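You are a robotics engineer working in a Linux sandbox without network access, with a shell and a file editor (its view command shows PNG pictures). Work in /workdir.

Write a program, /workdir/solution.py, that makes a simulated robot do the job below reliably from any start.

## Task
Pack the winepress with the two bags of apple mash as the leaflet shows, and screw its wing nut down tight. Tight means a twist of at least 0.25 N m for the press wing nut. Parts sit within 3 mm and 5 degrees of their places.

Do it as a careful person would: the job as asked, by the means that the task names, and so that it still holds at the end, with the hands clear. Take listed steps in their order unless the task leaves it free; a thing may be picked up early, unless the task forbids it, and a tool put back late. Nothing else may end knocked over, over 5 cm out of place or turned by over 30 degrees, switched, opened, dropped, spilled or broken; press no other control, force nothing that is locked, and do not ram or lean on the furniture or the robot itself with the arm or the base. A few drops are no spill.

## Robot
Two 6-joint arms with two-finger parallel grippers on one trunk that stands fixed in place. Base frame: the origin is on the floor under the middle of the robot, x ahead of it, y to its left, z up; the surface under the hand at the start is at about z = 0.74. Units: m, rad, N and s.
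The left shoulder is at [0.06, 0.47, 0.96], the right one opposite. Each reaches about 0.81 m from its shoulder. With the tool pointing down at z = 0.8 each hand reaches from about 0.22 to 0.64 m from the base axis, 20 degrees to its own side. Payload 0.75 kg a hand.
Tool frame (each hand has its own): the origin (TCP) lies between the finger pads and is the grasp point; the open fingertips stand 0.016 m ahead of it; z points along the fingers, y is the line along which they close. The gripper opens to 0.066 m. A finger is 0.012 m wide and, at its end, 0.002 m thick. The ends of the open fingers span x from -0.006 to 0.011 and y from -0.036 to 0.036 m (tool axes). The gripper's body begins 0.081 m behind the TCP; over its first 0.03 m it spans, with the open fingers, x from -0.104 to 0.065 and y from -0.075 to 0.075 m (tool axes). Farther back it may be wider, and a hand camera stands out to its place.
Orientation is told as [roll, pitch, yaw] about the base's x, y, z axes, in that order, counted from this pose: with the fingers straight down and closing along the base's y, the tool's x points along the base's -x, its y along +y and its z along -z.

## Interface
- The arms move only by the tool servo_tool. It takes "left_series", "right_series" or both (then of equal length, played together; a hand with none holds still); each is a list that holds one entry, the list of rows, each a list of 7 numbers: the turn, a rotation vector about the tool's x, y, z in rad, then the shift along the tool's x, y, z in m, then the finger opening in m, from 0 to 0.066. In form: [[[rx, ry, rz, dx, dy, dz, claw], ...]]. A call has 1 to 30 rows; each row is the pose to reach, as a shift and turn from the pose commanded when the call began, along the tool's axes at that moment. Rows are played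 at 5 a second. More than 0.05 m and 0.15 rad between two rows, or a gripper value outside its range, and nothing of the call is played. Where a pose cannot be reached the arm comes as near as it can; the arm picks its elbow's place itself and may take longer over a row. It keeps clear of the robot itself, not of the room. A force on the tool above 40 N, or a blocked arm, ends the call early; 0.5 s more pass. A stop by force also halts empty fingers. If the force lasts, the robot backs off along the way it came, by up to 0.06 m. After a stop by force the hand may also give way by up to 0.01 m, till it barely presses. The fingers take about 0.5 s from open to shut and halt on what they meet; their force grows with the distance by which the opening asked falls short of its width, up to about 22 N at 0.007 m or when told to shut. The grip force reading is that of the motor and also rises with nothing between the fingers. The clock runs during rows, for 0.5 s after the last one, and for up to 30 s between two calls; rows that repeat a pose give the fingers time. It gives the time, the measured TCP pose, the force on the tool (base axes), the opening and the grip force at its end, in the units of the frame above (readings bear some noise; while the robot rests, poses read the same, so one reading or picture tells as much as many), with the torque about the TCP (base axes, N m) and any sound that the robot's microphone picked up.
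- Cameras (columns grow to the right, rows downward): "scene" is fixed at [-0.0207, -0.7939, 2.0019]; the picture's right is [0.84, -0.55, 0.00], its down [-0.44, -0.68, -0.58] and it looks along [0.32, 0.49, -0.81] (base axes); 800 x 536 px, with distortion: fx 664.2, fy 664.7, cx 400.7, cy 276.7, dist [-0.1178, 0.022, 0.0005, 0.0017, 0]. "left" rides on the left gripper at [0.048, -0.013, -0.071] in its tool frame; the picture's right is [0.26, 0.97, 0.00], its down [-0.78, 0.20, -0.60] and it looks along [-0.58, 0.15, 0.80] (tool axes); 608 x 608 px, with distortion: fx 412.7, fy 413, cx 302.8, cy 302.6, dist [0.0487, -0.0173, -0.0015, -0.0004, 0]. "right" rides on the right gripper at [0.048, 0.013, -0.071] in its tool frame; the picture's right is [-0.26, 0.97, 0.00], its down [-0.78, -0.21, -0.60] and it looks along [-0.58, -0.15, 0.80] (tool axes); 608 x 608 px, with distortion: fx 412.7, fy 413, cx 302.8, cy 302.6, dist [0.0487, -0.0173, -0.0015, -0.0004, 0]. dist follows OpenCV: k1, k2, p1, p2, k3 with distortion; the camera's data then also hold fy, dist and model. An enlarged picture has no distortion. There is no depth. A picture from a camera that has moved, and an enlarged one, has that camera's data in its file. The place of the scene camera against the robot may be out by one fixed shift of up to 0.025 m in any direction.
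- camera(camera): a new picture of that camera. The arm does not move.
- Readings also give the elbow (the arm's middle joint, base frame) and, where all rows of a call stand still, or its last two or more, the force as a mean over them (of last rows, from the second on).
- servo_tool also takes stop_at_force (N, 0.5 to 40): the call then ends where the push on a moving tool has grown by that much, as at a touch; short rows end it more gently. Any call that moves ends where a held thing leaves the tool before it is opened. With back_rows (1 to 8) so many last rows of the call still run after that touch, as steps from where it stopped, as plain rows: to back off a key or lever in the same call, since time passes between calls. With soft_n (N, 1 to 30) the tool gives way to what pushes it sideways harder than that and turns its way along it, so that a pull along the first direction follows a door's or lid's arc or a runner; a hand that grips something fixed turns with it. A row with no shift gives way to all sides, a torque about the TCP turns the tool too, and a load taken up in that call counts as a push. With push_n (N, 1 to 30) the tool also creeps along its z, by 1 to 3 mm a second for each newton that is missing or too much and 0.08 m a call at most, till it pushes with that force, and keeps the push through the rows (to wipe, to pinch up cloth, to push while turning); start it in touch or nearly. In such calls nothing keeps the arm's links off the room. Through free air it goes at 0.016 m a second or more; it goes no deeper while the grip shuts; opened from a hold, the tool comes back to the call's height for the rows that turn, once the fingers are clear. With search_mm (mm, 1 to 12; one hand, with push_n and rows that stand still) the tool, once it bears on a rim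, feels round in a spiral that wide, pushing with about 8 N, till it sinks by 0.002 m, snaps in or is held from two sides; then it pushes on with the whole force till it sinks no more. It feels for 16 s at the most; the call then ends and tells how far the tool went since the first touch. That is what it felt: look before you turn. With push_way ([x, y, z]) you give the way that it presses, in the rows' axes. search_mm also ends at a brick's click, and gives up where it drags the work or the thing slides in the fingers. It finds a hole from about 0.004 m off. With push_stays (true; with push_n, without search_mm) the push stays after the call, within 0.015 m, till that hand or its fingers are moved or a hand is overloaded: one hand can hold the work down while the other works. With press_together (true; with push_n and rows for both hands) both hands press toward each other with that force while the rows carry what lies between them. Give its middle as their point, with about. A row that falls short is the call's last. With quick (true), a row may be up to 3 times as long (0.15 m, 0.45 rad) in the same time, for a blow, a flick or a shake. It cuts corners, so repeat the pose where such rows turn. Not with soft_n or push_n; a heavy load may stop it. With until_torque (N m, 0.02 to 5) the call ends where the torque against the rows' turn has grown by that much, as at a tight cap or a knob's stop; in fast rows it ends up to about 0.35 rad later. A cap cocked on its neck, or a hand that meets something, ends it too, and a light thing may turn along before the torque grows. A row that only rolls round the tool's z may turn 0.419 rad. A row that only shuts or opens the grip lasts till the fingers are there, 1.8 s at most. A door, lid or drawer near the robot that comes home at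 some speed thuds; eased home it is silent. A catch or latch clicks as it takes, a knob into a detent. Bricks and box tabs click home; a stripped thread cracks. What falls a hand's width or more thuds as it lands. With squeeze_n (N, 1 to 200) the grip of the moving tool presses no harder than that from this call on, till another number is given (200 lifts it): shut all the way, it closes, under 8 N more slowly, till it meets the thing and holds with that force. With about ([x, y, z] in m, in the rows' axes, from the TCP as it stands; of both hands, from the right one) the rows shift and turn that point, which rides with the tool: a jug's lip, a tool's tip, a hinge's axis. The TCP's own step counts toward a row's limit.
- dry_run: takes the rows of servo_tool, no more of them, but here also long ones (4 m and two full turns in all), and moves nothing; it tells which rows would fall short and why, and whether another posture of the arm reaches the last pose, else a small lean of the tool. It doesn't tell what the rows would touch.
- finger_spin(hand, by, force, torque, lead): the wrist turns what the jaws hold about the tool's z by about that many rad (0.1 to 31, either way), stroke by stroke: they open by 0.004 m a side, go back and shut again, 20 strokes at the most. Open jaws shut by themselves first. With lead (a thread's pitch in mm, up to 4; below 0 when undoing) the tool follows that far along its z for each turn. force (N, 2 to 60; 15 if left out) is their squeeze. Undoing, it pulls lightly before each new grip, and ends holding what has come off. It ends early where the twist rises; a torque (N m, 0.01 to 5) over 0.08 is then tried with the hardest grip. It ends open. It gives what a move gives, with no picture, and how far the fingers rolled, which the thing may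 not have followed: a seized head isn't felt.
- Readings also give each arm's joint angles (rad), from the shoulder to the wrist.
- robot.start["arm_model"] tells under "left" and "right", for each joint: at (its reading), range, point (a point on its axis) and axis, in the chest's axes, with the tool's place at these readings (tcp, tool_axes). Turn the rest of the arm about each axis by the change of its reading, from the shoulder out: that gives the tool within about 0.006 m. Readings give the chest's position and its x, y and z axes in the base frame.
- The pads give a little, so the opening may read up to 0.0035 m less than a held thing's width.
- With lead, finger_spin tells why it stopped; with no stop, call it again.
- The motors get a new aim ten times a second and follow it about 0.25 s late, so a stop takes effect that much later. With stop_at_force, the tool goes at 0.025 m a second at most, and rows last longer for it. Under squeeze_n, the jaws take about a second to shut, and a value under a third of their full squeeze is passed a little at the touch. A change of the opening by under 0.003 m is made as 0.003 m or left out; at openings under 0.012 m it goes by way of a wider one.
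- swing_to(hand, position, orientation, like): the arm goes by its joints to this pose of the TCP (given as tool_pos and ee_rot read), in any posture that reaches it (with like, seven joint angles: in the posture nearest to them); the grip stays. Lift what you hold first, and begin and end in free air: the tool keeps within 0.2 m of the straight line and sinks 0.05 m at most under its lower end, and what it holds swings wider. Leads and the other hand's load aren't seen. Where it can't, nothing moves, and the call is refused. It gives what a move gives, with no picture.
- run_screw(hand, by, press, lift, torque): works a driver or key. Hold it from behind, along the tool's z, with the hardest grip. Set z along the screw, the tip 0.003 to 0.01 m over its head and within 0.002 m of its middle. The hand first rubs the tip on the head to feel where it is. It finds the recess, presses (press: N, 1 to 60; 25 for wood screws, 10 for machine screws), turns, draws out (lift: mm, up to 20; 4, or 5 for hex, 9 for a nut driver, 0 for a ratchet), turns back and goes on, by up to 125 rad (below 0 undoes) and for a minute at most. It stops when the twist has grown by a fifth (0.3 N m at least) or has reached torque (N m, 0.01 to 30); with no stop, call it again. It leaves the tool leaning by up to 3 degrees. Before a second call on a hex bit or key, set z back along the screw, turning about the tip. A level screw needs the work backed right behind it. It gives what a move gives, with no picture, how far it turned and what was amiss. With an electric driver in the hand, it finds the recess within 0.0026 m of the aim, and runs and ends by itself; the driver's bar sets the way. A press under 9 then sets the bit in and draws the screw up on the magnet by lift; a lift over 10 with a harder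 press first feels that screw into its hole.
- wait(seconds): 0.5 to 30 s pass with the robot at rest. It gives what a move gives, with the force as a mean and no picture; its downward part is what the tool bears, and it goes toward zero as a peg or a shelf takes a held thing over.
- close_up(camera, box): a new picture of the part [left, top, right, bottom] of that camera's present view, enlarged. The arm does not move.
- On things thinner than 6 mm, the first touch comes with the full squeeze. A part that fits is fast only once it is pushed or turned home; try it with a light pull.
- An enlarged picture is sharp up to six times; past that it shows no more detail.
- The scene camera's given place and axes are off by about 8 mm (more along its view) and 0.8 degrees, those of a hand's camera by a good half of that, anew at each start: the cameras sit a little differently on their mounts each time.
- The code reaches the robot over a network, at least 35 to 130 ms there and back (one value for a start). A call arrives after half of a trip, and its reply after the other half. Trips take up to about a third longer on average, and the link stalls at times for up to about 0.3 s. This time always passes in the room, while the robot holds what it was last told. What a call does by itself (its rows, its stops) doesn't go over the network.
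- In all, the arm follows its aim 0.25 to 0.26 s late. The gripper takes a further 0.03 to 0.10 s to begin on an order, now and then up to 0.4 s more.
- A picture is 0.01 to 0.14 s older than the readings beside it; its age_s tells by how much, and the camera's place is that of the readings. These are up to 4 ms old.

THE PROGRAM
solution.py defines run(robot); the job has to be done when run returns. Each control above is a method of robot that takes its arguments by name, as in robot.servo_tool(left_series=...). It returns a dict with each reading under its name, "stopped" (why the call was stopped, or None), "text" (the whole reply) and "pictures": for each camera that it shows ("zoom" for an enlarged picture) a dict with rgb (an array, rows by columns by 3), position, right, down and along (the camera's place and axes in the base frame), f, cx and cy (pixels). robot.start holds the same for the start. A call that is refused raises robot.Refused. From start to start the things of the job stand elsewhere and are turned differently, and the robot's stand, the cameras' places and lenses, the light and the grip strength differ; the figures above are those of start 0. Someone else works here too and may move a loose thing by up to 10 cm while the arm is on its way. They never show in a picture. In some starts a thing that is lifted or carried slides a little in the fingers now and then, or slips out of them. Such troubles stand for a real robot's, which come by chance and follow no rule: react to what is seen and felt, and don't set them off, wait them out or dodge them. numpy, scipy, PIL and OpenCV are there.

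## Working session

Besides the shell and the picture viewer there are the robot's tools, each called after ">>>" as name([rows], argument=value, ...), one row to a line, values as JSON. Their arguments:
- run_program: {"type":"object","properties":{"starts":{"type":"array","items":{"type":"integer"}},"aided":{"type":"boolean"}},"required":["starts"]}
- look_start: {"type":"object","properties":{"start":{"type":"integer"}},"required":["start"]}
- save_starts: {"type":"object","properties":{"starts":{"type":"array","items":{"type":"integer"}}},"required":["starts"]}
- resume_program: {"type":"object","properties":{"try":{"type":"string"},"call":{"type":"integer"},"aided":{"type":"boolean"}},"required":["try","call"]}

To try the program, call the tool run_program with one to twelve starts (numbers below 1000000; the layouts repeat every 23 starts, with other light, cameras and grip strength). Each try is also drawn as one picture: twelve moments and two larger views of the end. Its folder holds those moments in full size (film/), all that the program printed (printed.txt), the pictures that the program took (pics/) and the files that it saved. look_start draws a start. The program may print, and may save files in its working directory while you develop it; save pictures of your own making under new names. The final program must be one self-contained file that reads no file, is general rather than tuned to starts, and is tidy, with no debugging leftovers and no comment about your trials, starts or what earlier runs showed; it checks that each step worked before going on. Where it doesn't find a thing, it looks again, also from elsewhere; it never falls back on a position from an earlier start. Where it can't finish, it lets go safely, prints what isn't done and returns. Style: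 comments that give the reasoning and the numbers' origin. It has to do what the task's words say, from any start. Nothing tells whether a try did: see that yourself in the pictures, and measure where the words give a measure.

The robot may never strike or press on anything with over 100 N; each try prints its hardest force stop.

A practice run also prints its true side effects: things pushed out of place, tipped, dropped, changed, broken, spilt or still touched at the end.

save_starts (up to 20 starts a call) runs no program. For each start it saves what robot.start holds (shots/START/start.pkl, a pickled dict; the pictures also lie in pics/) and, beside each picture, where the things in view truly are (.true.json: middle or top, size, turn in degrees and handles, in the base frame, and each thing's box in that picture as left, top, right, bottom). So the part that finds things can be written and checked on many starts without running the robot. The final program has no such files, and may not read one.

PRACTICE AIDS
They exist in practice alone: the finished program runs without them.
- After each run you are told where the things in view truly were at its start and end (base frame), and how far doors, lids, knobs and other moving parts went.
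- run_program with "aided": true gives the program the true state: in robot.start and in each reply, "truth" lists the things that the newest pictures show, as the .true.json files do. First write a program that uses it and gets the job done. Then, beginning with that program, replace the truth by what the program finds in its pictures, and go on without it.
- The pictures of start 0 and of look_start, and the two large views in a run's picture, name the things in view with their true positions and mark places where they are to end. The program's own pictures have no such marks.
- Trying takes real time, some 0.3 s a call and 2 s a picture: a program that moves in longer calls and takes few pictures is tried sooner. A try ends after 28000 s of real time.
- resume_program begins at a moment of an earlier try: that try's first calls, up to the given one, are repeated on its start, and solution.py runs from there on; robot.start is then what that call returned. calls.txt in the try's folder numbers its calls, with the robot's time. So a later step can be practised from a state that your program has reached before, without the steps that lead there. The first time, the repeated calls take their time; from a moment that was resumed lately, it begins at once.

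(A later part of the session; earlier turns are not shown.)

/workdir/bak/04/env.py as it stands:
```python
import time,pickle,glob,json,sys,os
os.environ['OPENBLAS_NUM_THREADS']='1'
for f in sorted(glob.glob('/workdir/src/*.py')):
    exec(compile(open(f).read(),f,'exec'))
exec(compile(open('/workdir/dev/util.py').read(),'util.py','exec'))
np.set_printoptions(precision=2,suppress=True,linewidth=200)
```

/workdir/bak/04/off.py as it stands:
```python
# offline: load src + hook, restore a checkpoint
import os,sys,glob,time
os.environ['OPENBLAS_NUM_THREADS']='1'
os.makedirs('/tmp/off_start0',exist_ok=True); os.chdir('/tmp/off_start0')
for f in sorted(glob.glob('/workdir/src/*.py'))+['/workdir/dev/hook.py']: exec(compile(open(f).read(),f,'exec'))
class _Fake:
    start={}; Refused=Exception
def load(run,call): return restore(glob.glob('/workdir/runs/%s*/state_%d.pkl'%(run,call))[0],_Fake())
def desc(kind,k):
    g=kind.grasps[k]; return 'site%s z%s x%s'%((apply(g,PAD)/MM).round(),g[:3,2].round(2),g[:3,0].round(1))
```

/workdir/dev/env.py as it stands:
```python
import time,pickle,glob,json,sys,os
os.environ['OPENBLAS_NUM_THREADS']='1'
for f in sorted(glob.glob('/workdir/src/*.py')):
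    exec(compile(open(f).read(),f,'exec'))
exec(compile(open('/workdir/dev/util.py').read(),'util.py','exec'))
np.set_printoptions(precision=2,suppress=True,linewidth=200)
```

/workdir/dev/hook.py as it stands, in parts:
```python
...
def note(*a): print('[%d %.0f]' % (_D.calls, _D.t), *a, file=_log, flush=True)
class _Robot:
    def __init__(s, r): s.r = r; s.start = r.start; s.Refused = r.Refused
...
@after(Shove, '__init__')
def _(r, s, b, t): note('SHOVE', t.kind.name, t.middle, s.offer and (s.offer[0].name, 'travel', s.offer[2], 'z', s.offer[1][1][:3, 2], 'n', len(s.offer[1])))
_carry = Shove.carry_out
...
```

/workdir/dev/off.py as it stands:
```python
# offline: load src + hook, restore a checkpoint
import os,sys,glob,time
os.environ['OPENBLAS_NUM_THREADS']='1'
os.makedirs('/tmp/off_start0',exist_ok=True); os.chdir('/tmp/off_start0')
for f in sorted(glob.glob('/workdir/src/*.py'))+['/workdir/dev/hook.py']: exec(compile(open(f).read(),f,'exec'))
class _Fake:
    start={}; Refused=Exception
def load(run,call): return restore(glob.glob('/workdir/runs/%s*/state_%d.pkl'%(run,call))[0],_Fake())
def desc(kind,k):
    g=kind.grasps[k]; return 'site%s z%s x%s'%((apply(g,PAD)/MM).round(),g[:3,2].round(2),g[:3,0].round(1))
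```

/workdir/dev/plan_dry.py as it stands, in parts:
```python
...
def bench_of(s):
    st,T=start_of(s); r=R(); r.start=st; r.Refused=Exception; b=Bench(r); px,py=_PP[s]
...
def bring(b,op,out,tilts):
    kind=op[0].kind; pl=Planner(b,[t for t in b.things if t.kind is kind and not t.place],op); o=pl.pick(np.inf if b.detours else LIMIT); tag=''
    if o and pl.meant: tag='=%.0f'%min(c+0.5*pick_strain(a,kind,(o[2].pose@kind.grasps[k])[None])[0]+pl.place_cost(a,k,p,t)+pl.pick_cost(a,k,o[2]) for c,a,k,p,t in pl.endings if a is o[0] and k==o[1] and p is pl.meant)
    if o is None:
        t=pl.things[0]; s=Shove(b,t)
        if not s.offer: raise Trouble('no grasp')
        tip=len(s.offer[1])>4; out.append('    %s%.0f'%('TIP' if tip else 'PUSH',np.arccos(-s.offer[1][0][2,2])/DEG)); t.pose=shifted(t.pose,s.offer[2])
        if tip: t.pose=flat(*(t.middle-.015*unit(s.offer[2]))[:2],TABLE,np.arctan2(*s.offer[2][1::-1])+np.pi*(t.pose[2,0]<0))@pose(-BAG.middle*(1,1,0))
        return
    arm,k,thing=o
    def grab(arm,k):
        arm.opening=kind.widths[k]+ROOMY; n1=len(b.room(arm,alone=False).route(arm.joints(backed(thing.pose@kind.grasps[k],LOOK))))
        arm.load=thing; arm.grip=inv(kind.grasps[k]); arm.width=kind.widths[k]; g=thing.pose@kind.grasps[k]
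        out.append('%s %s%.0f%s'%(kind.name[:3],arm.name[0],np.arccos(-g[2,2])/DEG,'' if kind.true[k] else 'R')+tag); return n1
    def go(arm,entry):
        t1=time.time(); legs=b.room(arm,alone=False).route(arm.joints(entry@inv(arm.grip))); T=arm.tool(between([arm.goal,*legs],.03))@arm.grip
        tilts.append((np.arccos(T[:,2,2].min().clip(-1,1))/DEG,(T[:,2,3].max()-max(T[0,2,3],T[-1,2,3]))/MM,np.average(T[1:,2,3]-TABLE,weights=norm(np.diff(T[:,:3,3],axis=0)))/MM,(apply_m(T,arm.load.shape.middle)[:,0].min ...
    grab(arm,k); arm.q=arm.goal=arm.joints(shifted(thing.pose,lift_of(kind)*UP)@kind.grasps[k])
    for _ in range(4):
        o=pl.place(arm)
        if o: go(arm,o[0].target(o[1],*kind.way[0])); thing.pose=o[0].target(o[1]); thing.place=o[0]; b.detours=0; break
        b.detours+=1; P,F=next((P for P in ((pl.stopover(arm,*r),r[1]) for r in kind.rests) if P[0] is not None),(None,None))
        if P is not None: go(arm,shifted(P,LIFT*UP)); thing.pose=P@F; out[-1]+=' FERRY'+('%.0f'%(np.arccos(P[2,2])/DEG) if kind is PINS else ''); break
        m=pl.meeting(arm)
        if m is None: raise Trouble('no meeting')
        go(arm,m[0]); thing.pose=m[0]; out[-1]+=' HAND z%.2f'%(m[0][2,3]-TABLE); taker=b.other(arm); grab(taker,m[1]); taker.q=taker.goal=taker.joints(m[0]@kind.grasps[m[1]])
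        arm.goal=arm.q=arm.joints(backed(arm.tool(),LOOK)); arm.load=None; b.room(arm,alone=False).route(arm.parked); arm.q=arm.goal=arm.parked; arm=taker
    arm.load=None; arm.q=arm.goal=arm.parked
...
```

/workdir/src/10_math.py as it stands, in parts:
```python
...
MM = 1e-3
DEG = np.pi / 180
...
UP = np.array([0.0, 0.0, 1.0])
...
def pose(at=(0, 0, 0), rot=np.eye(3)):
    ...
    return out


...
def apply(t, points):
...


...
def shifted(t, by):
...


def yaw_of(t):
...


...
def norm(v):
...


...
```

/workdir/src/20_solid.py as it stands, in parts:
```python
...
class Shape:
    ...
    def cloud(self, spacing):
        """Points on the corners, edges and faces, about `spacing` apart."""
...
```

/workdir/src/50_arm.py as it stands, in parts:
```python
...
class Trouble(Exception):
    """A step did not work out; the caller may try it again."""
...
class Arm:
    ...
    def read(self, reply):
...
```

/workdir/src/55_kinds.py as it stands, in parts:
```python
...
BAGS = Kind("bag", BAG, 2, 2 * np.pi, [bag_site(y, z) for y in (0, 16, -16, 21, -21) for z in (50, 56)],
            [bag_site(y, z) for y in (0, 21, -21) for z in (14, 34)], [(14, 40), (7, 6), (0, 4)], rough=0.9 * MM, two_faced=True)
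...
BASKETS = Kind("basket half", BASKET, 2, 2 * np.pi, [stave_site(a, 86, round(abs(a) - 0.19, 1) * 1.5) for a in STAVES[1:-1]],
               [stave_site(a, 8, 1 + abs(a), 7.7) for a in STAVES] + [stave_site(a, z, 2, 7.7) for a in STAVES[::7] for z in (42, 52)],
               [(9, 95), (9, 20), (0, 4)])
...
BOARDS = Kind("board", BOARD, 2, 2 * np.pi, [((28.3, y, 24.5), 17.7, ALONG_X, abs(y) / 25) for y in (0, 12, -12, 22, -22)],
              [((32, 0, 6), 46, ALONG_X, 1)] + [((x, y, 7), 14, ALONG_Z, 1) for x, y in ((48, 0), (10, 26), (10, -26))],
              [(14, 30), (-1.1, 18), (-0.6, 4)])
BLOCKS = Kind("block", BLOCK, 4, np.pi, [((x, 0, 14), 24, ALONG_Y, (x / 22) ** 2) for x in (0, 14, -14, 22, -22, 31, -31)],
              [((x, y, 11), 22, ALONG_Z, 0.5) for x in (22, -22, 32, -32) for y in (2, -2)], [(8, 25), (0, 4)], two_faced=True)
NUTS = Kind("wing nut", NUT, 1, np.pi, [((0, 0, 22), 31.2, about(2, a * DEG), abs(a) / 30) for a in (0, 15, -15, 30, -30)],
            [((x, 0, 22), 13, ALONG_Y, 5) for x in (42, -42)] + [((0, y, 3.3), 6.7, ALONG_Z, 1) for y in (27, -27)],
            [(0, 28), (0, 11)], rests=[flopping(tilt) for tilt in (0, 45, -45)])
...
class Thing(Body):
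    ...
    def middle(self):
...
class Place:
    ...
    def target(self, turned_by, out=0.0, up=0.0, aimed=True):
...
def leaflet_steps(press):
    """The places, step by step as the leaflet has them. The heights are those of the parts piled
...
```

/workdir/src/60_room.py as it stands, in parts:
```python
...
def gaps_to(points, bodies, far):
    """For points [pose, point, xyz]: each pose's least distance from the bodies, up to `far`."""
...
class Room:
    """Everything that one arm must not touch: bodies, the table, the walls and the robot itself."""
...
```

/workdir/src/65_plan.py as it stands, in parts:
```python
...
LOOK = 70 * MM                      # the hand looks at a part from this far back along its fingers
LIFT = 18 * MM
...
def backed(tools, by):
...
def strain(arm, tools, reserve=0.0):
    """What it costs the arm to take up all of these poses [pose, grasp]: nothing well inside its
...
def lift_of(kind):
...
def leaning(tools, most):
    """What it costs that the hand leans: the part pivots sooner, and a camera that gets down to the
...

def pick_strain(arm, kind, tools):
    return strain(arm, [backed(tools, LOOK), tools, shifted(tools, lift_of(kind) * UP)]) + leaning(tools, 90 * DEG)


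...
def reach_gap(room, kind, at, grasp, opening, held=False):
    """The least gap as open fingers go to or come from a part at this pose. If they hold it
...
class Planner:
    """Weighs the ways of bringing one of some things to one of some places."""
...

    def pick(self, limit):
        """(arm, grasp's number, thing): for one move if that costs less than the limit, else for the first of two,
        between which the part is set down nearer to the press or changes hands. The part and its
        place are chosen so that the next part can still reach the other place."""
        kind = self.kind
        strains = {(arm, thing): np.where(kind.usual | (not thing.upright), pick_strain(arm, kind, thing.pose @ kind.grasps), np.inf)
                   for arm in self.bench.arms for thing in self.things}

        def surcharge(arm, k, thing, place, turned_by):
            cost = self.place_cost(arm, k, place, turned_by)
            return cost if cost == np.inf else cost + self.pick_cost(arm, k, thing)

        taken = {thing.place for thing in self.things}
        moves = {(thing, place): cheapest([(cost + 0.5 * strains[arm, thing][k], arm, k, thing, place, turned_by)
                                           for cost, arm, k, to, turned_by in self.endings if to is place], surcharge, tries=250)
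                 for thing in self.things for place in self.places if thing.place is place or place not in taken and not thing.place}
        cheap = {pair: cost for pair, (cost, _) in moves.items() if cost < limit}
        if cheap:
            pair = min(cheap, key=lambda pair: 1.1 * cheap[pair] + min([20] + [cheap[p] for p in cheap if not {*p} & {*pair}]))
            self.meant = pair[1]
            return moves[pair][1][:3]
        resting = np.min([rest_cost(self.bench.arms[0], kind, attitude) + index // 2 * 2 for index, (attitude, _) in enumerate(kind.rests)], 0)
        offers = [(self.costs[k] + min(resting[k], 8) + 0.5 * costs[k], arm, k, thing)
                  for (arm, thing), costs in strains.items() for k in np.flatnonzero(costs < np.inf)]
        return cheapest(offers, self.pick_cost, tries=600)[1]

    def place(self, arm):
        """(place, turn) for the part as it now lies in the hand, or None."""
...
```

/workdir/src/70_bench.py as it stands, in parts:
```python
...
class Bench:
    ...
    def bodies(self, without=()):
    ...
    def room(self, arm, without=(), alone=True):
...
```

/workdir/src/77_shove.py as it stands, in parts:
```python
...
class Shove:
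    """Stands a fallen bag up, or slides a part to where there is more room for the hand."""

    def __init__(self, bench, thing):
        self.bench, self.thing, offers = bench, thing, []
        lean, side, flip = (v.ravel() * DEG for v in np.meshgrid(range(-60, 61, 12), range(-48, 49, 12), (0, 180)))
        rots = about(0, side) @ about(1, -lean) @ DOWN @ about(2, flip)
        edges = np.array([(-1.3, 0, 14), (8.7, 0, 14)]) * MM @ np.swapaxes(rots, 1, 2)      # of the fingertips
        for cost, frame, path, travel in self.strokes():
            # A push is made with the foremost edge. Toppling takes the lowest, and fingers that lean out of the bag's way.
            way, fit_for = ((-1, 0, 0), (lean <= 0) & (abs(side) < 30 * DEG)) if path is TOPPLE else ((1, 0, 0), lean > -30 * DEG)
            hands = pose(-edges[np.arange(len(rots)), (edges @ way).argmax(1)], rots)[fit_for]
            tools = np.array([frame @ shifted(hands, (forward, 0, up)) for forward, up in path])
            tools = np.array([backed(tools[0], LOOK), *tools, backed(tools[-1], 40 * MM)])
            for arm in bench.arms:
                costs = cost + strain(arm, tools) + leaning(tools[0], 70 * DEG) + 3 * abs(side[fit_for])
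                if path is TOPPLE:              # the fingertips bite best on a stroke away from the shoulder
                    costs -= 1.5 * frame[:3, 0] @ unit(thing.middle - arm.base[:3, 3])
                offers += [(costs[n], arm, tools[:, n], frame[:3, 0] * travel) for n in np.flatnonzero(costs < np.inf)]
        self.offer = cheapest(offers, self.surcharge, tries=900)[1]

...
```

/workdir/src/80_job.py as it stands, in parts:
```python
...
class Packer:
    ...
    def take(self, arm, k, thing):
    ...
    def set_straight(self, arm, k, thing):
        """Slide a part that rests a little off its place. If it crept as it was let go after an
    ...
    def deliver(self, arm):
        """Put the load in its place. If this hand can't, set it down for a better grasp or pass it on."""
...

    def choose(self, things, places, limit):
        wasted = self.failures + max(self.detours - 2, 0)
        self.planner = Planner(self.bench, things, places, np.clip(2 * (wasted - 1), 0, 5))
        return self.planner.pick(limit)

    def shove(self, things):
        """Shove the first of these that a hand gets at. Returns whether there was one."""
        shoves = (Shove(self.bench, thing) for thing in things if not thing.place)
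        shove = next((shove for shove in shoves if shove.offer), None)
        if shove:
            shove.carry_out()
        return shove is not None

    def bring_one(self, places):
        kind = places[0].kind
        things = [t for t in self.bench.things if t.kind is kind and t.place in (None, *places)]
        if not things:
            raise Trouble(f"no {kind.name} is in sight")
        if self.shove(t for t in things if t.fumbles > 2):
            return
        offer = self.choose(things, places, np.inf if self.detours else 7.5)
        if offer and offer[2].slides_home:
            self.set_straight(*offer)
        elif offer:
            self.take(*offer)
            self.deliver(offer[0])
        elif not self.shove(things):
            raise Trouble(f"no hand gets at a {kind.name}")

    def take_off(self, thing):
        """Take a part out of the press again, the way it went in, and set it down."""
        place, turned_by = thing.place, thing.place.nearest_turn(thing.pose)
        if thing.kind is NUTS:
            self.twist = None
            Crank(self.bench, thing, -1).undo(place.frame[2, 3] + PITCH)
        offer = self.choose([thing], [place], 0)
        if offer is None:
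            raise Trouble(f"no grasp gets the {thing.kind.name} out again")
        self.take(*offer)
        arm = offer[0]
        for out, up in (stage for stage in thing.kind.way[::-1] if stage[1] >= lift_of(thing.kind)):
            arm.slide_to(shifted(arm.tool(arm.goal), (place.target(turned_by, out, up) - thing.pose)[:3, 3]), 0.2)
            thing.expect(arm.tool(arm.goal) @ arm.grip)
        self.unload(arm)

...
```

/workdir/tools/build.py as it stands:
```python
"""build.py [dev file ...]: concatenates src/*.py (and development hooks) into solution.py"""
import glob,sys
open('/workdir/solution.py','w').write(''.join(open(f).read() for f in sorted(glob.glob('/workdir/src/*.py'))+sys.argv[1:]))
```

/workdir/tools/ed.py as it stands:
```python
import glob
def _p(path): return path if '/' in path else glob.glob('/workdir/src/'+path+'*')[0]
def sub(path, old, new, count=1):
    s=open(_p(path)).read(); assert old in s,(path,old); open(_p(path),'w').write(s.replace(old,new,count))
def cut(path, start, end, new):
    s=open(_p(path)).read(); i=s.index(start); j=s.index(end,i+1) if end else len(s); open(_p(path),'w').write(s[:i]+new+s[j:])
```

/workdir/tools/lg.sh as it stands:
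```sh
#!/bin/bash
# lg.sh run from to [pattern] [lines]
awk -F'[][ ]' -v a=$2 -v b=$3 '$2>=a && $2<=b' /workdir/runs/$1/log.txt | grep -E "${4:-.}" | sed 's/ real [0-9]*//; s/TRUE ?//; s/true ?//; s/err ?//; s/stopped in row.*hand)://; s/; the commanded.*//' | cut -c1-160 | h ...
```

```bash
cd /workdir && python3 -c "
import pickle
s=pickle.load(open('/workdir/shots/1012/start.pkl','rb'))
print(s['arm_model']['right']['range'])"; cat > dev/moved_dry.py <<'EOF'
exec(open('/workdir/dev/plan_dry.py').read().split("if __name__")[0])
def scene(seed):
    rng=np.random.default_rng(seed); s=int(rng.integers(20)); b=bench_of(s); b.steps=steps=leaflet_steps(b.press.pose)
    kind=[BAGS,BASKETS,BOARDS,BLOCKS,NUTS][rng.choice(5,p=(.42,.25,.17,.12,.04))]
    n=[i for i,p in enumerate(steps) if p[0].kind is kind][0]
    todo=[p for st in steps[:n] for p in st]
    for p in todo:
        t=[t for t in b.things if t.kind is p.kind and not t.place][0]; t.place=p; t.pose=p.target(p.turns[0]); t.resting=True
    own=[t for t in b.things if t.kind is kind]; t=own[rng.integers(len(own))]; home=t.pose
    b.things=[u for u in b.things if u is t or u.kind is not kind]
    for _ in range(500):
        a=rng.uniform(0,2*np.pi); P=shifted(home,rng.uniform(.05,.1)*np.array([np.cos(a),np.sin(a),0]))
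        pts=apply(P,kind.shape.cloud(6*MM))
        if pts[:,0].min()>b.area[0] and gaps_to(pts[None].astype(np.float32),b.bodies([t]),12*MM)[0]>8*MM: break
    t.pose=P; b.detours=0
    return b,t,steps[n],s
def case(seed):
    b,t,op,s=scene(seed); out=[]; t0=time.time(); far=min(np.hypot(t.middle[0]-.06,t.middle[1]-y) for y in (.47,-.47))
    head='%d %s L%d at %s yaw %.0f far %.0f r%.0f:'%(seed,t.kind.name,s,t.middle[:2],yaw_of(t.pose)/DEG,far/MM,norm((t.middle-b.press.pose[:3,3])[:2])/MM)
    if 'QUICK' in os.environ:
        pl=Planner(b,[t],op[:1]); pl.endings=[]
        return head+('' if pl.pick(0) else ' NOPICK'+('' if Shove(b,t).offer else ' FAIL'))
    try:
        for it in range(5):
            if not t.place: bring(b,op,out,[])
    except Trouble as e: out.append('!!! %s'%e)
    return head+' '+' '.join(o[4:] for o in out)+('' if t.place else '  FAIL')+' %.0fs'%(time.time()-t0)
if __name__=='__main__':
    seeds=range(int(sys.argv[1][1:])) if sys.argv[1][0]=='n' else list(map(int,sys.argv[1:]))
    with mp.Pool(2) as pool:
        for r in pool.imap(case,seeds): print(r,flush=True)
EOF
time QUICK=1 python3 dev/moved_dry.py n1200 > /tmp/moved.txt; wc -l /tmp/moved.txt; grep -c NOPICK /tmp/moved.txt; grep -c FAIL /tmp/moved.txt; grep NOPICK /tmp/moved.txt | sort -k2,2 -k3,3 | head -40
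```

```text
[[-3.05433, 3.05433], [-1.81514, 1.22173], [0.0, 0.0], [0.03491, 3.10669], [-3.05433, 3.05433], [-1.8326, 2.19911], [-3.05433, 3.05433]]
1200 /tmp/moved.txt
15
13
487 bag L11 at [0.62 0.06] yaw 94 far 693 r274: NOPICK FAIL
1035 bag L3 at [ 0.63 -0.06] yaw -128 far 701 r133: NOPICK FAIL
60 bag L3 at [ 0.65 -0.02] yaw -128 far 743 r172: NOPICK FAIL
828 bag L3 at [ 0.63 -0.04] yaw -128 far 711 r140: NOPICK FAIL
711 bag L6 at [0.79 0.28] yaw -79 far 759 r453: NOPICK FAIL
786 bag L6 at [0.8  0.26] yaw -79 far 765 r439: NOPICK FAIL
1010 basket half L13 at [ 0.67 -0.01] yaw -35 far 766 r195: NOPICK FAIL
102 basket half L8 at [ 0.65 -0.05] yaw -165 far 730 r186: NOPICK FAIL
245 basket half L19 at [0.76 0.2 ] yaw 145 far 752 r401: NOPICK FAIL
347 basket half L13 at [0.7  0.01] yaw -35 far 789 r227: NOPICK FAIL
776 basket half L13 at [0.69 0.01] yaw -35 far 776 r220: NOPICK FAIL
579 block L19 at [ 0.7  -0.11] yaw 159 far 728 r196: NOPICK
826 board L17 at [0.74 0.27] yaw -170 far 707 r441: NOPICK
105 wing nut L5 at [ 0.79 -0.28] yaw 75 far 754 r407: NOPICK FAIL
671 wing nut L5 at [ 0.82 -0.36] yaw 75 far 768 r482: NOPICK FAIL
real	0m55.252s
user	1m45.893s
sys	0m1.252s
```

```bash
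cd /workdir && cat > dev/moved_why.py <<'EOF'
exec(open('/workdir/dev/moved_dry.py').read().split("def case(seed)")[0])
def case(seed):
    b,t,op,s=scene(seed); kind=t.kind; tools=t.pose@kind.grasps; out='%d %s far %.0f:'%(seed,kind.name,min(np.hypot(t.middle[0]-.06,t.middle[1]-y) for y in (.47,-.47))/MM)
    for reserve in (0,.7):
        res=[]
        for arm in b.arms:
            c=strain(arm,[backed(tools,LOOK),tools,shifted(tools,LIFT*UP)],reserve)+leaning(tools,90*DEG); room=b.room(arm,[t])
            res+=[(reach_gap(room,kind,t.pose,kind.grasps[k],kind.widths[k]+7*MM),k,arm) for k in np.flatnonzero(c<np.inf)]
        ok=[r for r in res if r[0]>0]
        out+=' | res %.1f reach %d clear %d usual %d'%(reserve,len(res),len(ok),sum(kind.usual[r[1]] for r in ok))
    if res and not ok:
        g,k,arm=max(res,key=lambda r:r[0]); out+=str([getattr(getattr(x,'kind',0),'name','fix%d'%i) for i,x in enumerate(b.room(arm,[t]).bodies) if reach_gap(Room(arm,[x],b.area),kind,t.pose,kind.grasps[k],kind.widths[k]+7*MM)<0])
    return out
with mp.Pool(2) as pool:
    for r in pool.imap(case,list(map(int,sys.argv[1:]))): print(r,flush=True)
EOF
python3 dev/moved_why.py $(grep FAIL /tmp/moved.txt | cut -d' ' -f1)
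```

```text
60 bag far 743: | res 0.0 reach 0 clear 0 usual 0 | res 0.7 reach 1 clear 1 usual 1
102 basket half far 730: | res 0.0 reach 34 clear 0 usual 0 | res 0.7 reach 46 clear 1 usual 1
105 wing nut far 754: | res 0.0 reach 0 clear 0 usual 0 | res 0.7 reach 0 clear 0 usual 0
245 basket half far 752: | res 0.0 reach 0 clear 0 usual 0 | res 0.7 reach 4 clear 4 usual 4
347 basket half far 789: | res 0.0 reach 0 clear 0 usual 0 | res 0.7 reach 0 clear 0 usual 0
487 bag far 693: | res 0.0 reach 81 clear 0 usual 0 | res 0.7 reach 117 clear 1 usual 1
671 wing nut far 768: | res 0.0 reach 0 clear 0 usual 0 | res 0.7 reach 0 clear 0 usual 0
711 bag far 759: | res 0.0 reach 0 clear 0 usual 0 | res 0.7 reach 0 clear 0 usual 0
776 basket half far 776: | res 0.0 reach 0 clear 0 usual 0 | res 0.7 reach 0 clear 0 usual 0
786 bag far 765: | res 0.0 reach 0 clear 0 usual 0 | res 0.7 reach 0 clear 0 usual 0
828 bag far 711: | res 0.0 reach 3 clear 0 usual 0 | res 0.7 reach 16 clear 0 usual 0['fix0']
1010 basket half far 766: | res 0.0 reach 15 clear 0 usual 0 | res 0.7 reach 28 clear 0 usual 0['fix0', 'fix1', 'bag', 'pin', 'board', 'block', 'block', 'bag', 'pin', 'board', 'block', 'block', 'wing nut', 'pin holder']
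1035 bag far 701: | res 0.0 reach 10 clear 0 usual 0 | res 0.7 reach 21 clear 0 usual 0['fix0']
```

```bash
cd /workdir && python3 - <<'EOF'
import sys; sys.path.insert(0,'/workdir/tools')
from ed import *
sub('65', '''def pick_strain(arm, kind, tools):
    return strain(arm, [backed(tools, LOOK), tools, shifted(tools, lift_of(kind) * UP)]) + leaning(tools, 90 * DEG)''',
'''def pick_strain(arm, kind, tools, reserve=0.0):
    return strain(arm, [backed(tools, LOOK), tools, shifted(tools, lift_of(kind) * UP)], reserve) + leaning(tools, 90 * DEG)''')
sub('65', '''    def pick(self, limit):''', '''    def pick(self, limit, reserve=0.0):''')
sub('65', '''        place are chosen so that the next part can still reach the other place."""
        kind = self.kind
        strains = {(arm, thing): np.where(kind.usual | (not thing.upright), pick_strain(arm, kind, thing.pose @ kind.grasps), np.inf)
''', '''        place are chosen so that the next part can still reach the other place. With a `reserve`, any grasp will do."""
        kind = self.kind
        strains = {(arm, thing): np.where(kind.usual | (reserve > 0 or not thing.upright),
                                          pick_strain(arm, kind, thing.pose @ kind.grasps, reserve), np.inf)
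''')
sub('77', '''    def __init__(self, bench, thing):''', '''    def __init__(self, bench, thing, reserve=0.0):''')
sub('77', '''strain(arm, tools) + leaning''', '''strain(arm, tools, reserve) + leaning''')
sub('80', '''    def choose(self, things, places, limit):''', '''    def choose(self, things, places, limit, reserve=0.0):''')
sub('80', '''self.planner.pick(limit)''', '''self.planner.pick(limit, reserve)''')
sub('80', '''    def shove(self, things):''', '''    def shove(self, things, reserve=0.0):''')
sub('80', '''Shove(self.bench, thing) for''', '''Shove(self.bench, thing, reserve) for''')
cut('80', '''        offer = self.choose(things, places, np.inf if self.detours else 7.5)''', '''    def take_off(''', '''        for reserve in (0.0, 0.8):              # the very ends of the joints' ranges only where nothing else will do
            offer = self.choose(things, places, np.inf if self.detours else 7.5, reserve)
            if offer and offer[2].slides_home:
                self.set_straight(*offer)
            elif offer:
                self.take(*offer)
                self.deliver(offer[0])
            if offer or self.shove(things, reserve):
                return
        raise Trouble(f"no hand gets at a {kind.name}")

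''')
sub('dev/hook.py', "def _(r, s, b, t): note('SHOVE'", "def _(r, s, b, t, *a): note('SHOVE'")
sub('dev/moved_dry.py', "return head+('' if pl.pick(0) else ' NOPICK'+('' if Shove(b,t).offer else ' FAIL'))", "return head+('' if pl.pick(0) else ' NOPICK'+(' shove' if Shove(b,t).offer else ' stretch' if pl.pick(0,.8) else ' stretchshove' if Shove(b,t,.8).offer else ' FAIL'))")
sub('dev/plan_dry.py', """    if o is None:
        t=pl.things[0]; s=Shove(b,t)
""", """    if o is None:
        t=pl.things[0]; s=Shove(b,t)
        if not s.offer: o=pl.pick(0,.8); out.append('    STRETCH'); s=s if o else Shove(b,t,.8)
    if o is None:
""")
EOF
grep -n "'pick'" -A3 dev/hook.py | cut -c1-150 | head -5; QUICK=1 python3 dev/moved_dry.py $(grep FAIL /tmp/moved.txt | cut -d' ' -f1)
```

```text
146:@after(Planner, 'pick')
147-def _(r, p, *a, **k):
148-    if r is None: return
149-    g = p.kind.grasps[r[1]]
60 bag L3 at [ 0.65 -0.02] yaw -128 far 743 r172: NOPICK stretch
102 basket half L8 at [ 0.65 -0.05] yaw -165 far 730 r186: NOPICK stretch
105 wing nut L5 at [ 0.79 -0.28] yaw 75 far 754 r407: NOPICK FAIL
245 basket half L19 at [0.76 0.2 ] yaw 145 far 752 r401: NOPICK stretch
347 basket half L13 at [0.7  0.01] yaw -35 far 789 r227: NOPICK FAIL
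487 bag L11 at [0.62 0.06] yaw 94 far 693 r274: NOPICK stretch
671 wing nut L5 at [ 0.82 -0.36] yaw 75 far 768 r482: NOPICK FAIL
711 bag L6 at [0.79 0.28] yaw -79 far 759 r453: NOPICK FAIL
776 basket half L13 at [0.69 0.01] yaw -35 far 776 r220: NOPICK FAIL
786 bag L6 at [0.8  0.26] yaw -79 far 765 r439: NOPICK FAIL
828 bag L3 at [ 0.63 -0.04] yaw -128 far 711 r140: NOPICK FAIL
1010 basket half L13 at [ 0.67 -0.01] yaw -35 far 766 r195: NOPICK FAIL
1035 bag L3 at [ 0.63 -0.06] yaw -128 far 701 r133: NOPICK FAIL
```

```bash
cd /workdir && df -h . | tail -1 && wc -l src/* && python3 tools/build.py dev/hook.py && wc -l solution.py && ls dev | head -80
```

```text
/dev/vda        252G   50G   32G  62% /
   100 src/10_math.py
   103 src/20_solid.py
    86 src/25_parts.py
   125 src/35_view.py
   212 src/40_fit.py
   194 src/45_search.py
   244 src/50_arm.py
   145 src/55_kinds.py
   167 src/60_room.py
   220 src/65_plan.py
   511 src/70_bench.py
   137 src/75_crank.py
    82 src/77_shove.py
   454 src/80_job.py
  2780 total
3142 solution.py
acc.py
armfit.py
ba.py
bagstat.py
bagtrue.py
base0.py
cam0.py
cam_true.py
cast.pkl
cast.py
cast2.py
cast3.py
cast4.py
cast5.py
cast6.py
cast7.py
colours.pkl
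crankx.py
drift.py
env.py
exam.py
exam_all.py
exp_cal.py
exp_nut.py
exp_run.py
exp_tuck.py
hist.py
hook.py
inject.txt
kin0.py
lying_dry.py
moved_dry.py
moved_why.py
normal.txt
nut_dbg.py
off.py
par1.pkl
par2.pkl
par3.pkl
par3_old.pkl
park_dbg.py
pin_dbg.py
pin_dbg2.py
plan_dry.py
presses.pkl
rel.py
resume.txt
scene_test.py
scenecams.pkl
shapes_p.py
slides.py
stats.py
survey_test.py
tip_dbg.py
top.py
util.py
views2.pkl
why.py
```

```bash
cd /workdir && tools/lg.sh 052_start1116 0 3000 "TROUBLE|SOUND|LOSE|PICK|MADE OUT|TOOK|STRAIGHT|SHOVE|SET DOWN|CHECKED|PUT|HANDED|FLIP" 140 | cut -c1-200
```

```text
[62 165] PICK bag right [0.38 0.04 0.78] site [30. 21. 50.] lean 28 
[144 256] PUT f88 bag True 377 0.94 <-1.2 0.4 0.0 | -0.0 -0.0 0.2> 
[145 256] PICK bag left [0.49 0.03 0.77] site [31.  0. 50.] lean 10 
[175 303] SET DOWN True
[176 303] PICK bag right [0.41 0.03 0.78] site [ 30. -21.  56.] lean 28 
[267 409] PUT f124 bag True 343 0.78 <-1.0 0.2 0.0 | -0.0 -0.0 -0.4> 
[279 443] PUT f128 bag True 189 0.98 <-1.3 0.7 0.0 | -0.0 0.0 -0.5> 
[279 443] PUT f130 bag True 204 0.89 <-1.7 0.2 -0.0 | 0.0 0.0 0.4> 
[279 443] CHECKED
[289 469] PUT f134 bag True 189 0.97 <-0.7 0.7 -0.0 | -0.0 0.0 -0.8> 
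[289 469] PUT f136 bag True 189 0.93 <-1.4 0.3 0.0 | -0.0 -0.0 0.4> 
[289 469] CHECKED
[290 469] PICK basket half right [ 0.59 -0.22  0.79] site [61. 12. 86.] lean 28 
[359 557] PUT f160 basket half True 1845 0.84 <0.7 0.1 0.4 | 0.1 -0.1 -0.0> 
[360 557] PICK basket half left [0.67 0.08 0.79] site [ 61. -12.  86.] lean 44 
[387 616] SET DOWN True
[388 616] PICK basket half right [0.39 0.01 0.79] site [ 53. -33.  86.] lean 28 
[476 756] PUT f202 basket half True 1553 0.79 <-1.0 0.5 0.1 | 0.0 -0.1 -0.1> 
[485 781] PUT f206 bag True 149 0.85 <-2.0 -0.1 -0.0 | 0.0 -0.0 -1.5> 
[485 781] PUT f208 basket half True 997 0.86 <-1.0 0.2 0.1 | -0.0 -0.0 -0.3> 
[485 781] PUT f210 bag True 133 0.92 <-2.0 -0.2 0.0 | -0.0 -0.0 -0.5> 
[485 781] PUT f212 basket half True 1067 0.86 <0.4 0.6 0.1 | 0.0 -0.0 0.0> 
[485 781] CHECKED
[486 781] PICK pin right [ 0.35 -0.29  0.77] site [ 0.  0. 13.] lean 10 
[551 868] PUT f239 pin True 142 0.88 <-0.8 -0.3 0.0 | 0.0 -0.0 -0.5> 
[552 868] PICK pin right [ 0.36 -0.35  0.77] site [ 0.  0. 13.] lean 36 
[626 969] PUT f263 pin True 179 0.97 <0.3 0.6 0.0 | -0.0 0.0 -0.6> 
[637 997] PUT f267 bag True 138 0.88 <-1.5 0.0 -0.0 | -0.0 -0.0 -1.0> 
[637 997] PUT f269 basket half True 906 0.84 <-0.9 0.7 0.0 | -0.0 -0.0 -0.6> 
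[637 997] PUT f271 bag True 136 0.86 <-2.6 0.2 0.0 | -0.0 -0.0 0.5> 
[637 997] PUT f273 basket half True 1000 0.84 <0.1 -1.6 0.0 | 0.0 -0.0 -0.2> 
[637 997] PUT f275 pin True 97 0.89 <-1.2 1.1 0.0 | -0.0 -0.0 -1.2> 
[637 997] PUT f277 pin True 134 0.88 <0.4 1.0 -0.0 | 0.0 -0.0 -1.3> 
[637 997] CHECKED
[645 1024] PUT f281 bag True 138 0.83 <-2.3 1.9 0.0 | 0.0 -0.0 1.9> 
[645 1024] PUT f283 basket half True 795 0.84 <-0.9 0.8 -0.0 | -0.0 -0.0 -0.7> 
[645 1024] PUT f285 bag True 153 0.84 <-2.3 0.1 -0.0 | 0.0 0.0 0.2> 
[645 1024] PUT f287 basket half True 1144 0.86 <0.0 -1.7 0.0 | -0.0 -0.0 -0.3> 
[645 1024] PUT f289 pin True 143 0.96 <-1.3 1.3 0.0 | 0.0 -0.0 -0.7> 
[645 1024] PUT f291 pin True 118 0.92 <0.5 0.9 0.0 | -0.0 -0.0 -1.2> 
[645 1024] CHECKED
[646 1024] PICK basket half right [ 0.46 -0.13  0.84] site [ 61. -12.  86.] lean 28 
[697 1087] PUT f311 basket half True 1566 0.85 <1.1 -0.1 0.2 | -0.0 -0.0 0.3> 
[697 1087] SET STRAIGHT
[707 1118] PUT f315 bag True 140 0.91 <-1.9 0.4 0.0 | 0.0 -0.0 -0.5> 
[707 1118] PUT f317 basket half True 729 0.84 <0.2 1.2 0.0 | 0.0 -0.0 -0.1> 
[707 1118] PUT f319 bag True 123 0.82 <-4.3 -1.1 -0.0 | -0.0 0.0 -1.3> 
[707 1118] PUT f321 basket half True 1265 0.86 <0.7 0.2 -0.0 | -0.0 0.0 0.2> 
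[707 1118] PUT f323 pin True 82 0.89 <-0.7 0.9 -0.0 | 0.0 -0.0 2.1> 
[707 1118] PUT f325 pin True 78 0.92 <-0.2 0.6 -0.0 | 0.0 -0.0 2.9> 
[707 1118] CHECKED
[715 1150] PUT f329 bag True 142 0.87 <-1.6 0.5 0.0 | 0.0 -0.0 -0.3> 
[715 1150] PUT f331 basket half True 803 0.85 <0.2 1.4 -0.0 | 0.0 -0.0 -0.0> 
[715 1150] PUT f333 bag True 121 0.82 <-3.9 -2.7 -0.0 | 0.0 0.0 -3.2> 
[715 1150] PUT f335 basket half True 1024 0.83 <0.6 0.2 -0.0 | -0.0 0.0 0.3> 
[715 1150] PUT f337 pin True 91 0.87 <-0.4 1.0 0.0 | -0.0 -0.0 2.0> 
[715 1150] PUT f339 pin True 107 0.97 <-0.3 0.5 0.0 | 0.0 -0.0 3.3> 
[715 1150] CHECKED
[716 1150] PICK pin right [ 0.49 -0.2   0.88] site [ 0.  0. 12.] lean 60 
[746 1208] LOSE pin [ 0.55 -0.27  0.75]
[746 1208] SET DOWN True
[746 1208] TOOK OFF pin
[759 1232] MADE OUT f387 pin [ 0.56 -0.27  0.74] up [0.03 1.   0.02] 
[759 1232] PICK pin left [ 0.5  -0.05  0.88] site [ 0.  0. 12.] lean 60 
[794 1302] LOSE pin [0.55 0.01 0.75]
[794 1302] SET DOWN True
[794 1302] TOOK OFF pin
[806 1322] MADE OUT f436 pin [0.55 0.01 0.75] up [0.02 1.   0.01] 
[806 1322] PICK basket half right [ 0.53 -0.13  0.84] site [ 61. -12.  86.] lean 28 
[844 1405] SET DOWN True
[844 1405] TOOK OFF basket half
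[845 1405] PICK basket half right [ 0.46 -0.13  0.84] site [61. 12. 86.] lean 28 
[885 1489] SET DOWN True
[885 1489] TOOK OFF basket half
[886 1489] PICK bag right [ 0.47 -0.13  0.84] site [30. 21. 56.] lean 28 
[919 1532] PUT f477 bag True 386 0.97 <-1.0 -0.3 0.0 | 0.0 -0.0 0.2> 
[919 1532] SET STRAIGHT
[932 1575] PUT f481 bag True 154 0.97 <-1.1 0.6 0.0 | 0.0 -0.0 -0.6> 
[932 1575] PUT f483 bag True 213 0.94 <-1.0 -0.0 0.0 | -0.0 -0.0 0.3> 
[932 1575] CHECKED
[933 1575] PICK basket half right [ 0.44 -0.01  0.78] site [61. 12. 86.] lean 28 
[1033 1708] PUT f513 basket half True 1696 0.84 <-0.4 0.5 0.2 | -0.1 0.1 -0.1> 
[1034 1708] PICK basket half right [ 0.43 -0.25  0.78] site [ 53. -33.  86.] lean 28 
[1116 1828] PUT f549 basket half True 1395 0.74 <-0.0 -1.1 0.1 | -0.0 -0.1 0.5> 
[1126 1852] PUT f553 bag True 152 0.93 <-1.8 0.6 0.0 | -0.0 -0.0 -0.6> 
[1126 1852] PUT f555 basket half True 776 0.88 <-0.1 -1.0 -0.0 | -0.0 -0.0 0.6> 
[1126 1852] PUT f557 bag True 126 0.83 <-2.3 -0.4 -0.0 | -0.0 0.0 -0.0> 
[1126 1852] PUT f559 basket half True 1154 0.87 <-1.0 0.8 0.1 | -0.0 -0.0 -0.1> 
[1126 1852] CHECKED
[1127 1852] PICK pin left [0.55 0.01 0.75] site [ 0.  5. 10.] lean 30 
[1206 1953] PUT f583 pin True 233 0.94 <1.2 0.1 0.1 | 0.0 -0.0 -1.8> 
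[1207 1953] PICK pin right [ 0.56 -0.27  0.74] site [ 0.  5. 10.] lean 29 
[1268 2044] PUT f606 pin True 244 0.93 <-0.9 0.2 0.1 | -0.0 0.0 1.0> 
[1281 2083] PUT f610 bag True 142 0.92 <-1.1 0.3 0.0 | 0.0 -0.0 -0.6> 
[1281 2083] PUT f612 basket half True 878 0.80 <-0.1 -0.4 0.0 | 0.0 -0.1 0.8> 
[1281 2083] PUT f614 basket half True 1154 0.81 <-1.0 0.8 0.0 | 0.0 -0.0 0.1> 
[1281 2083] PUT f616 pin True 122 0.91 <-1.2 0.4 0.0 | 0.0 0.0 1.0> 
[1281 2083] PUT f618 pin True 112 0.91 <-0.2 -0.8 0.0 | 0.0 -0.0 -0.1> 
[1281 2083] CHECKED
[1282 2083] PICK board left [0.4  0.26 0.75] site [ 28. -22.  24.] lean 44 
[1350 2176] PUT f642 board True 630 0.96 <-0.1 0.3 0.2 | -0.0 -0.1 -0.2> 
[1351 2176] PICK board left [0.64 0.18 0.75] site [28.  0. 24.] lean 28 
[1385 2244] SET DOWN True
[1386 2244] PICK board right [0.37 0.03 0.76] site [ 28. -12.  24.] lean 28 
[1470 2352] PUT f679 board True 639 0.93 <-0.2 0.2 0.2 | 0.0 -0.1 0.1> 
[1481 2385] PUT f683 board True 446 0.85 <0.2 0.2 0.1 | -0.0 -0.0 -0.2> 
[1481 2385] PUT f685 board True 401 0.89 <0.2 0.3 0.0 | -0.0 -0.0 0.2> 
[1481 2385] PUT f687 basket half True 690 0.88 <0.3 -0.1 0.0 | -0.0 -0.0 -0.0> 
[1481 2385] PUT f689 basket half True 875 0.87 <-0.2 0.2 -0.0 | -0.0 0.0 0.5> 
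[1481 2385] PUT f691 pin True 103 0.92 <-1.0 -0.5 0.0 | 0.0 -0.0 -0.3> 
[1481 2385] PUT f693 pin True 117 0.85 <0.3 -0.1 -0.0 | 0.0 -0.0 0.1> 
[1481 2385] CHECKED
[1482 2385] PICK block right [ 0.46 -0.34  0.75] site [-14.   0.  14.] lean 19 
[1537 2460] PUT f713 block True 266 0.98 <-0.3 0.0 -0.1 | -0.0 0.0 -0.2> 
[1538 2460] PICK block right [ 0.54 -0.56  0.75] site [-14.   0.  14.] lean 28 
[1605 2570] PUT f735 block True 348 0.95 <-0.6 0.3 0.1 | -0.0 0.0 -0.5> 
[1617 2601] PUT f739 board True 257 0.89 <0.1 0.2 0.0 | -0.0 -0.0 -0.3> 
[1617 2601] PUT f741 board True 135 0.78 <0.1 0.2 -0.0 | -0.0 0.0 0.1> 
[1617 2601] PUT f743 basket half True 301 0.85 <0.2 0.1 -0.0 | 0.0 -0.0 0.2> 
[1617 2601] PUT f745 block True 242 0.96 <-0.5 0.4 0.0 | 0.0 -0.0 -0.3> 
[1617 2601] PUT f747 block True 278 0.97 <-0.4 0.2 -0.0 | 0.0 -0.0 0.0> 
[1617 2601] PUT f749 basket half True 1052 0.88 <-0.1 0.3 0.0 | -0.0 -0.0 0.7> 
[1617 2601] PUT f751 pin True 134 0.87 <-1.2 -0.4 -0.0 | -0.0 0.0 -0.2> 
[1617 2601] PUT f753 pin True 99 0.89 <0.1 -0.0 -0.0 | 0.0 -0.0 0.1> 
[1617 2601] CHECKED
[1618 2601] PICK block right [ 0.5  -0.48  0.75] site [-14.   0.  14.] lean 20 
[1679 2683] PUT f775 block True 270 0.96 <1.2 -0.2 0.0 | -0.0 -0.0 0.4> 
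[1680 2683] PICK block right [ 0.57 -0.37  0.75] site [-14.   0.  14.] lean 29 
[1748 2763] PUT f797 block True 310 0.90 <0.0 1.1 0.0 | -0.0 0.0 -0.2> 
[1761 2798] PUT f801 board True 187 0.88 <0.1 0.3 0.0 | -0.0 -0.0 -0.3> 
[1761 2798] PUT f803 basket half True 442 0.72 <0.5 0.2 0.0 | 0.0 -0.0 0.3> 
[1761 2798] PUT f805 block True 232 0.93 <0.1 0.8 -0.0 | -0.0 -0.0 0.0> 
[1761 2798] PUT f807 block True 296 0.95 <0.8 -0.3 0.0 | -0.0 -0.0 0.8> 
[1761 2798] PUT f809 basket half True 895 0.77 <-0.2 0.4 -0.0 | 0.0 0.0 0.5> 
[1761 2798] PUT f811 pin True 87 0.80 <-1.0 -0.6 -0.0 | -0.0 0.0 -0.1> 
[1761 2798] PUT f813 pin True 126 0.90 <0.3 -0.0 -0.0 | 0.0 -0.0 -0.1> 
[1761 2798] CHECKED
[1762 2798] PICK wing nut right [ 0.36 -0.13  0.76] site [ 0.  0. 22.] lean 20 
[1857 2923] PUT f843 wing nut True 859 0.94 <-0.6 -0.5 -0.2 | 0.0 -0.0 2.1> 
[1931 3079] TROUBLE f855 the right arm was stopped:  the force on the tool changed by as much as was asked
```

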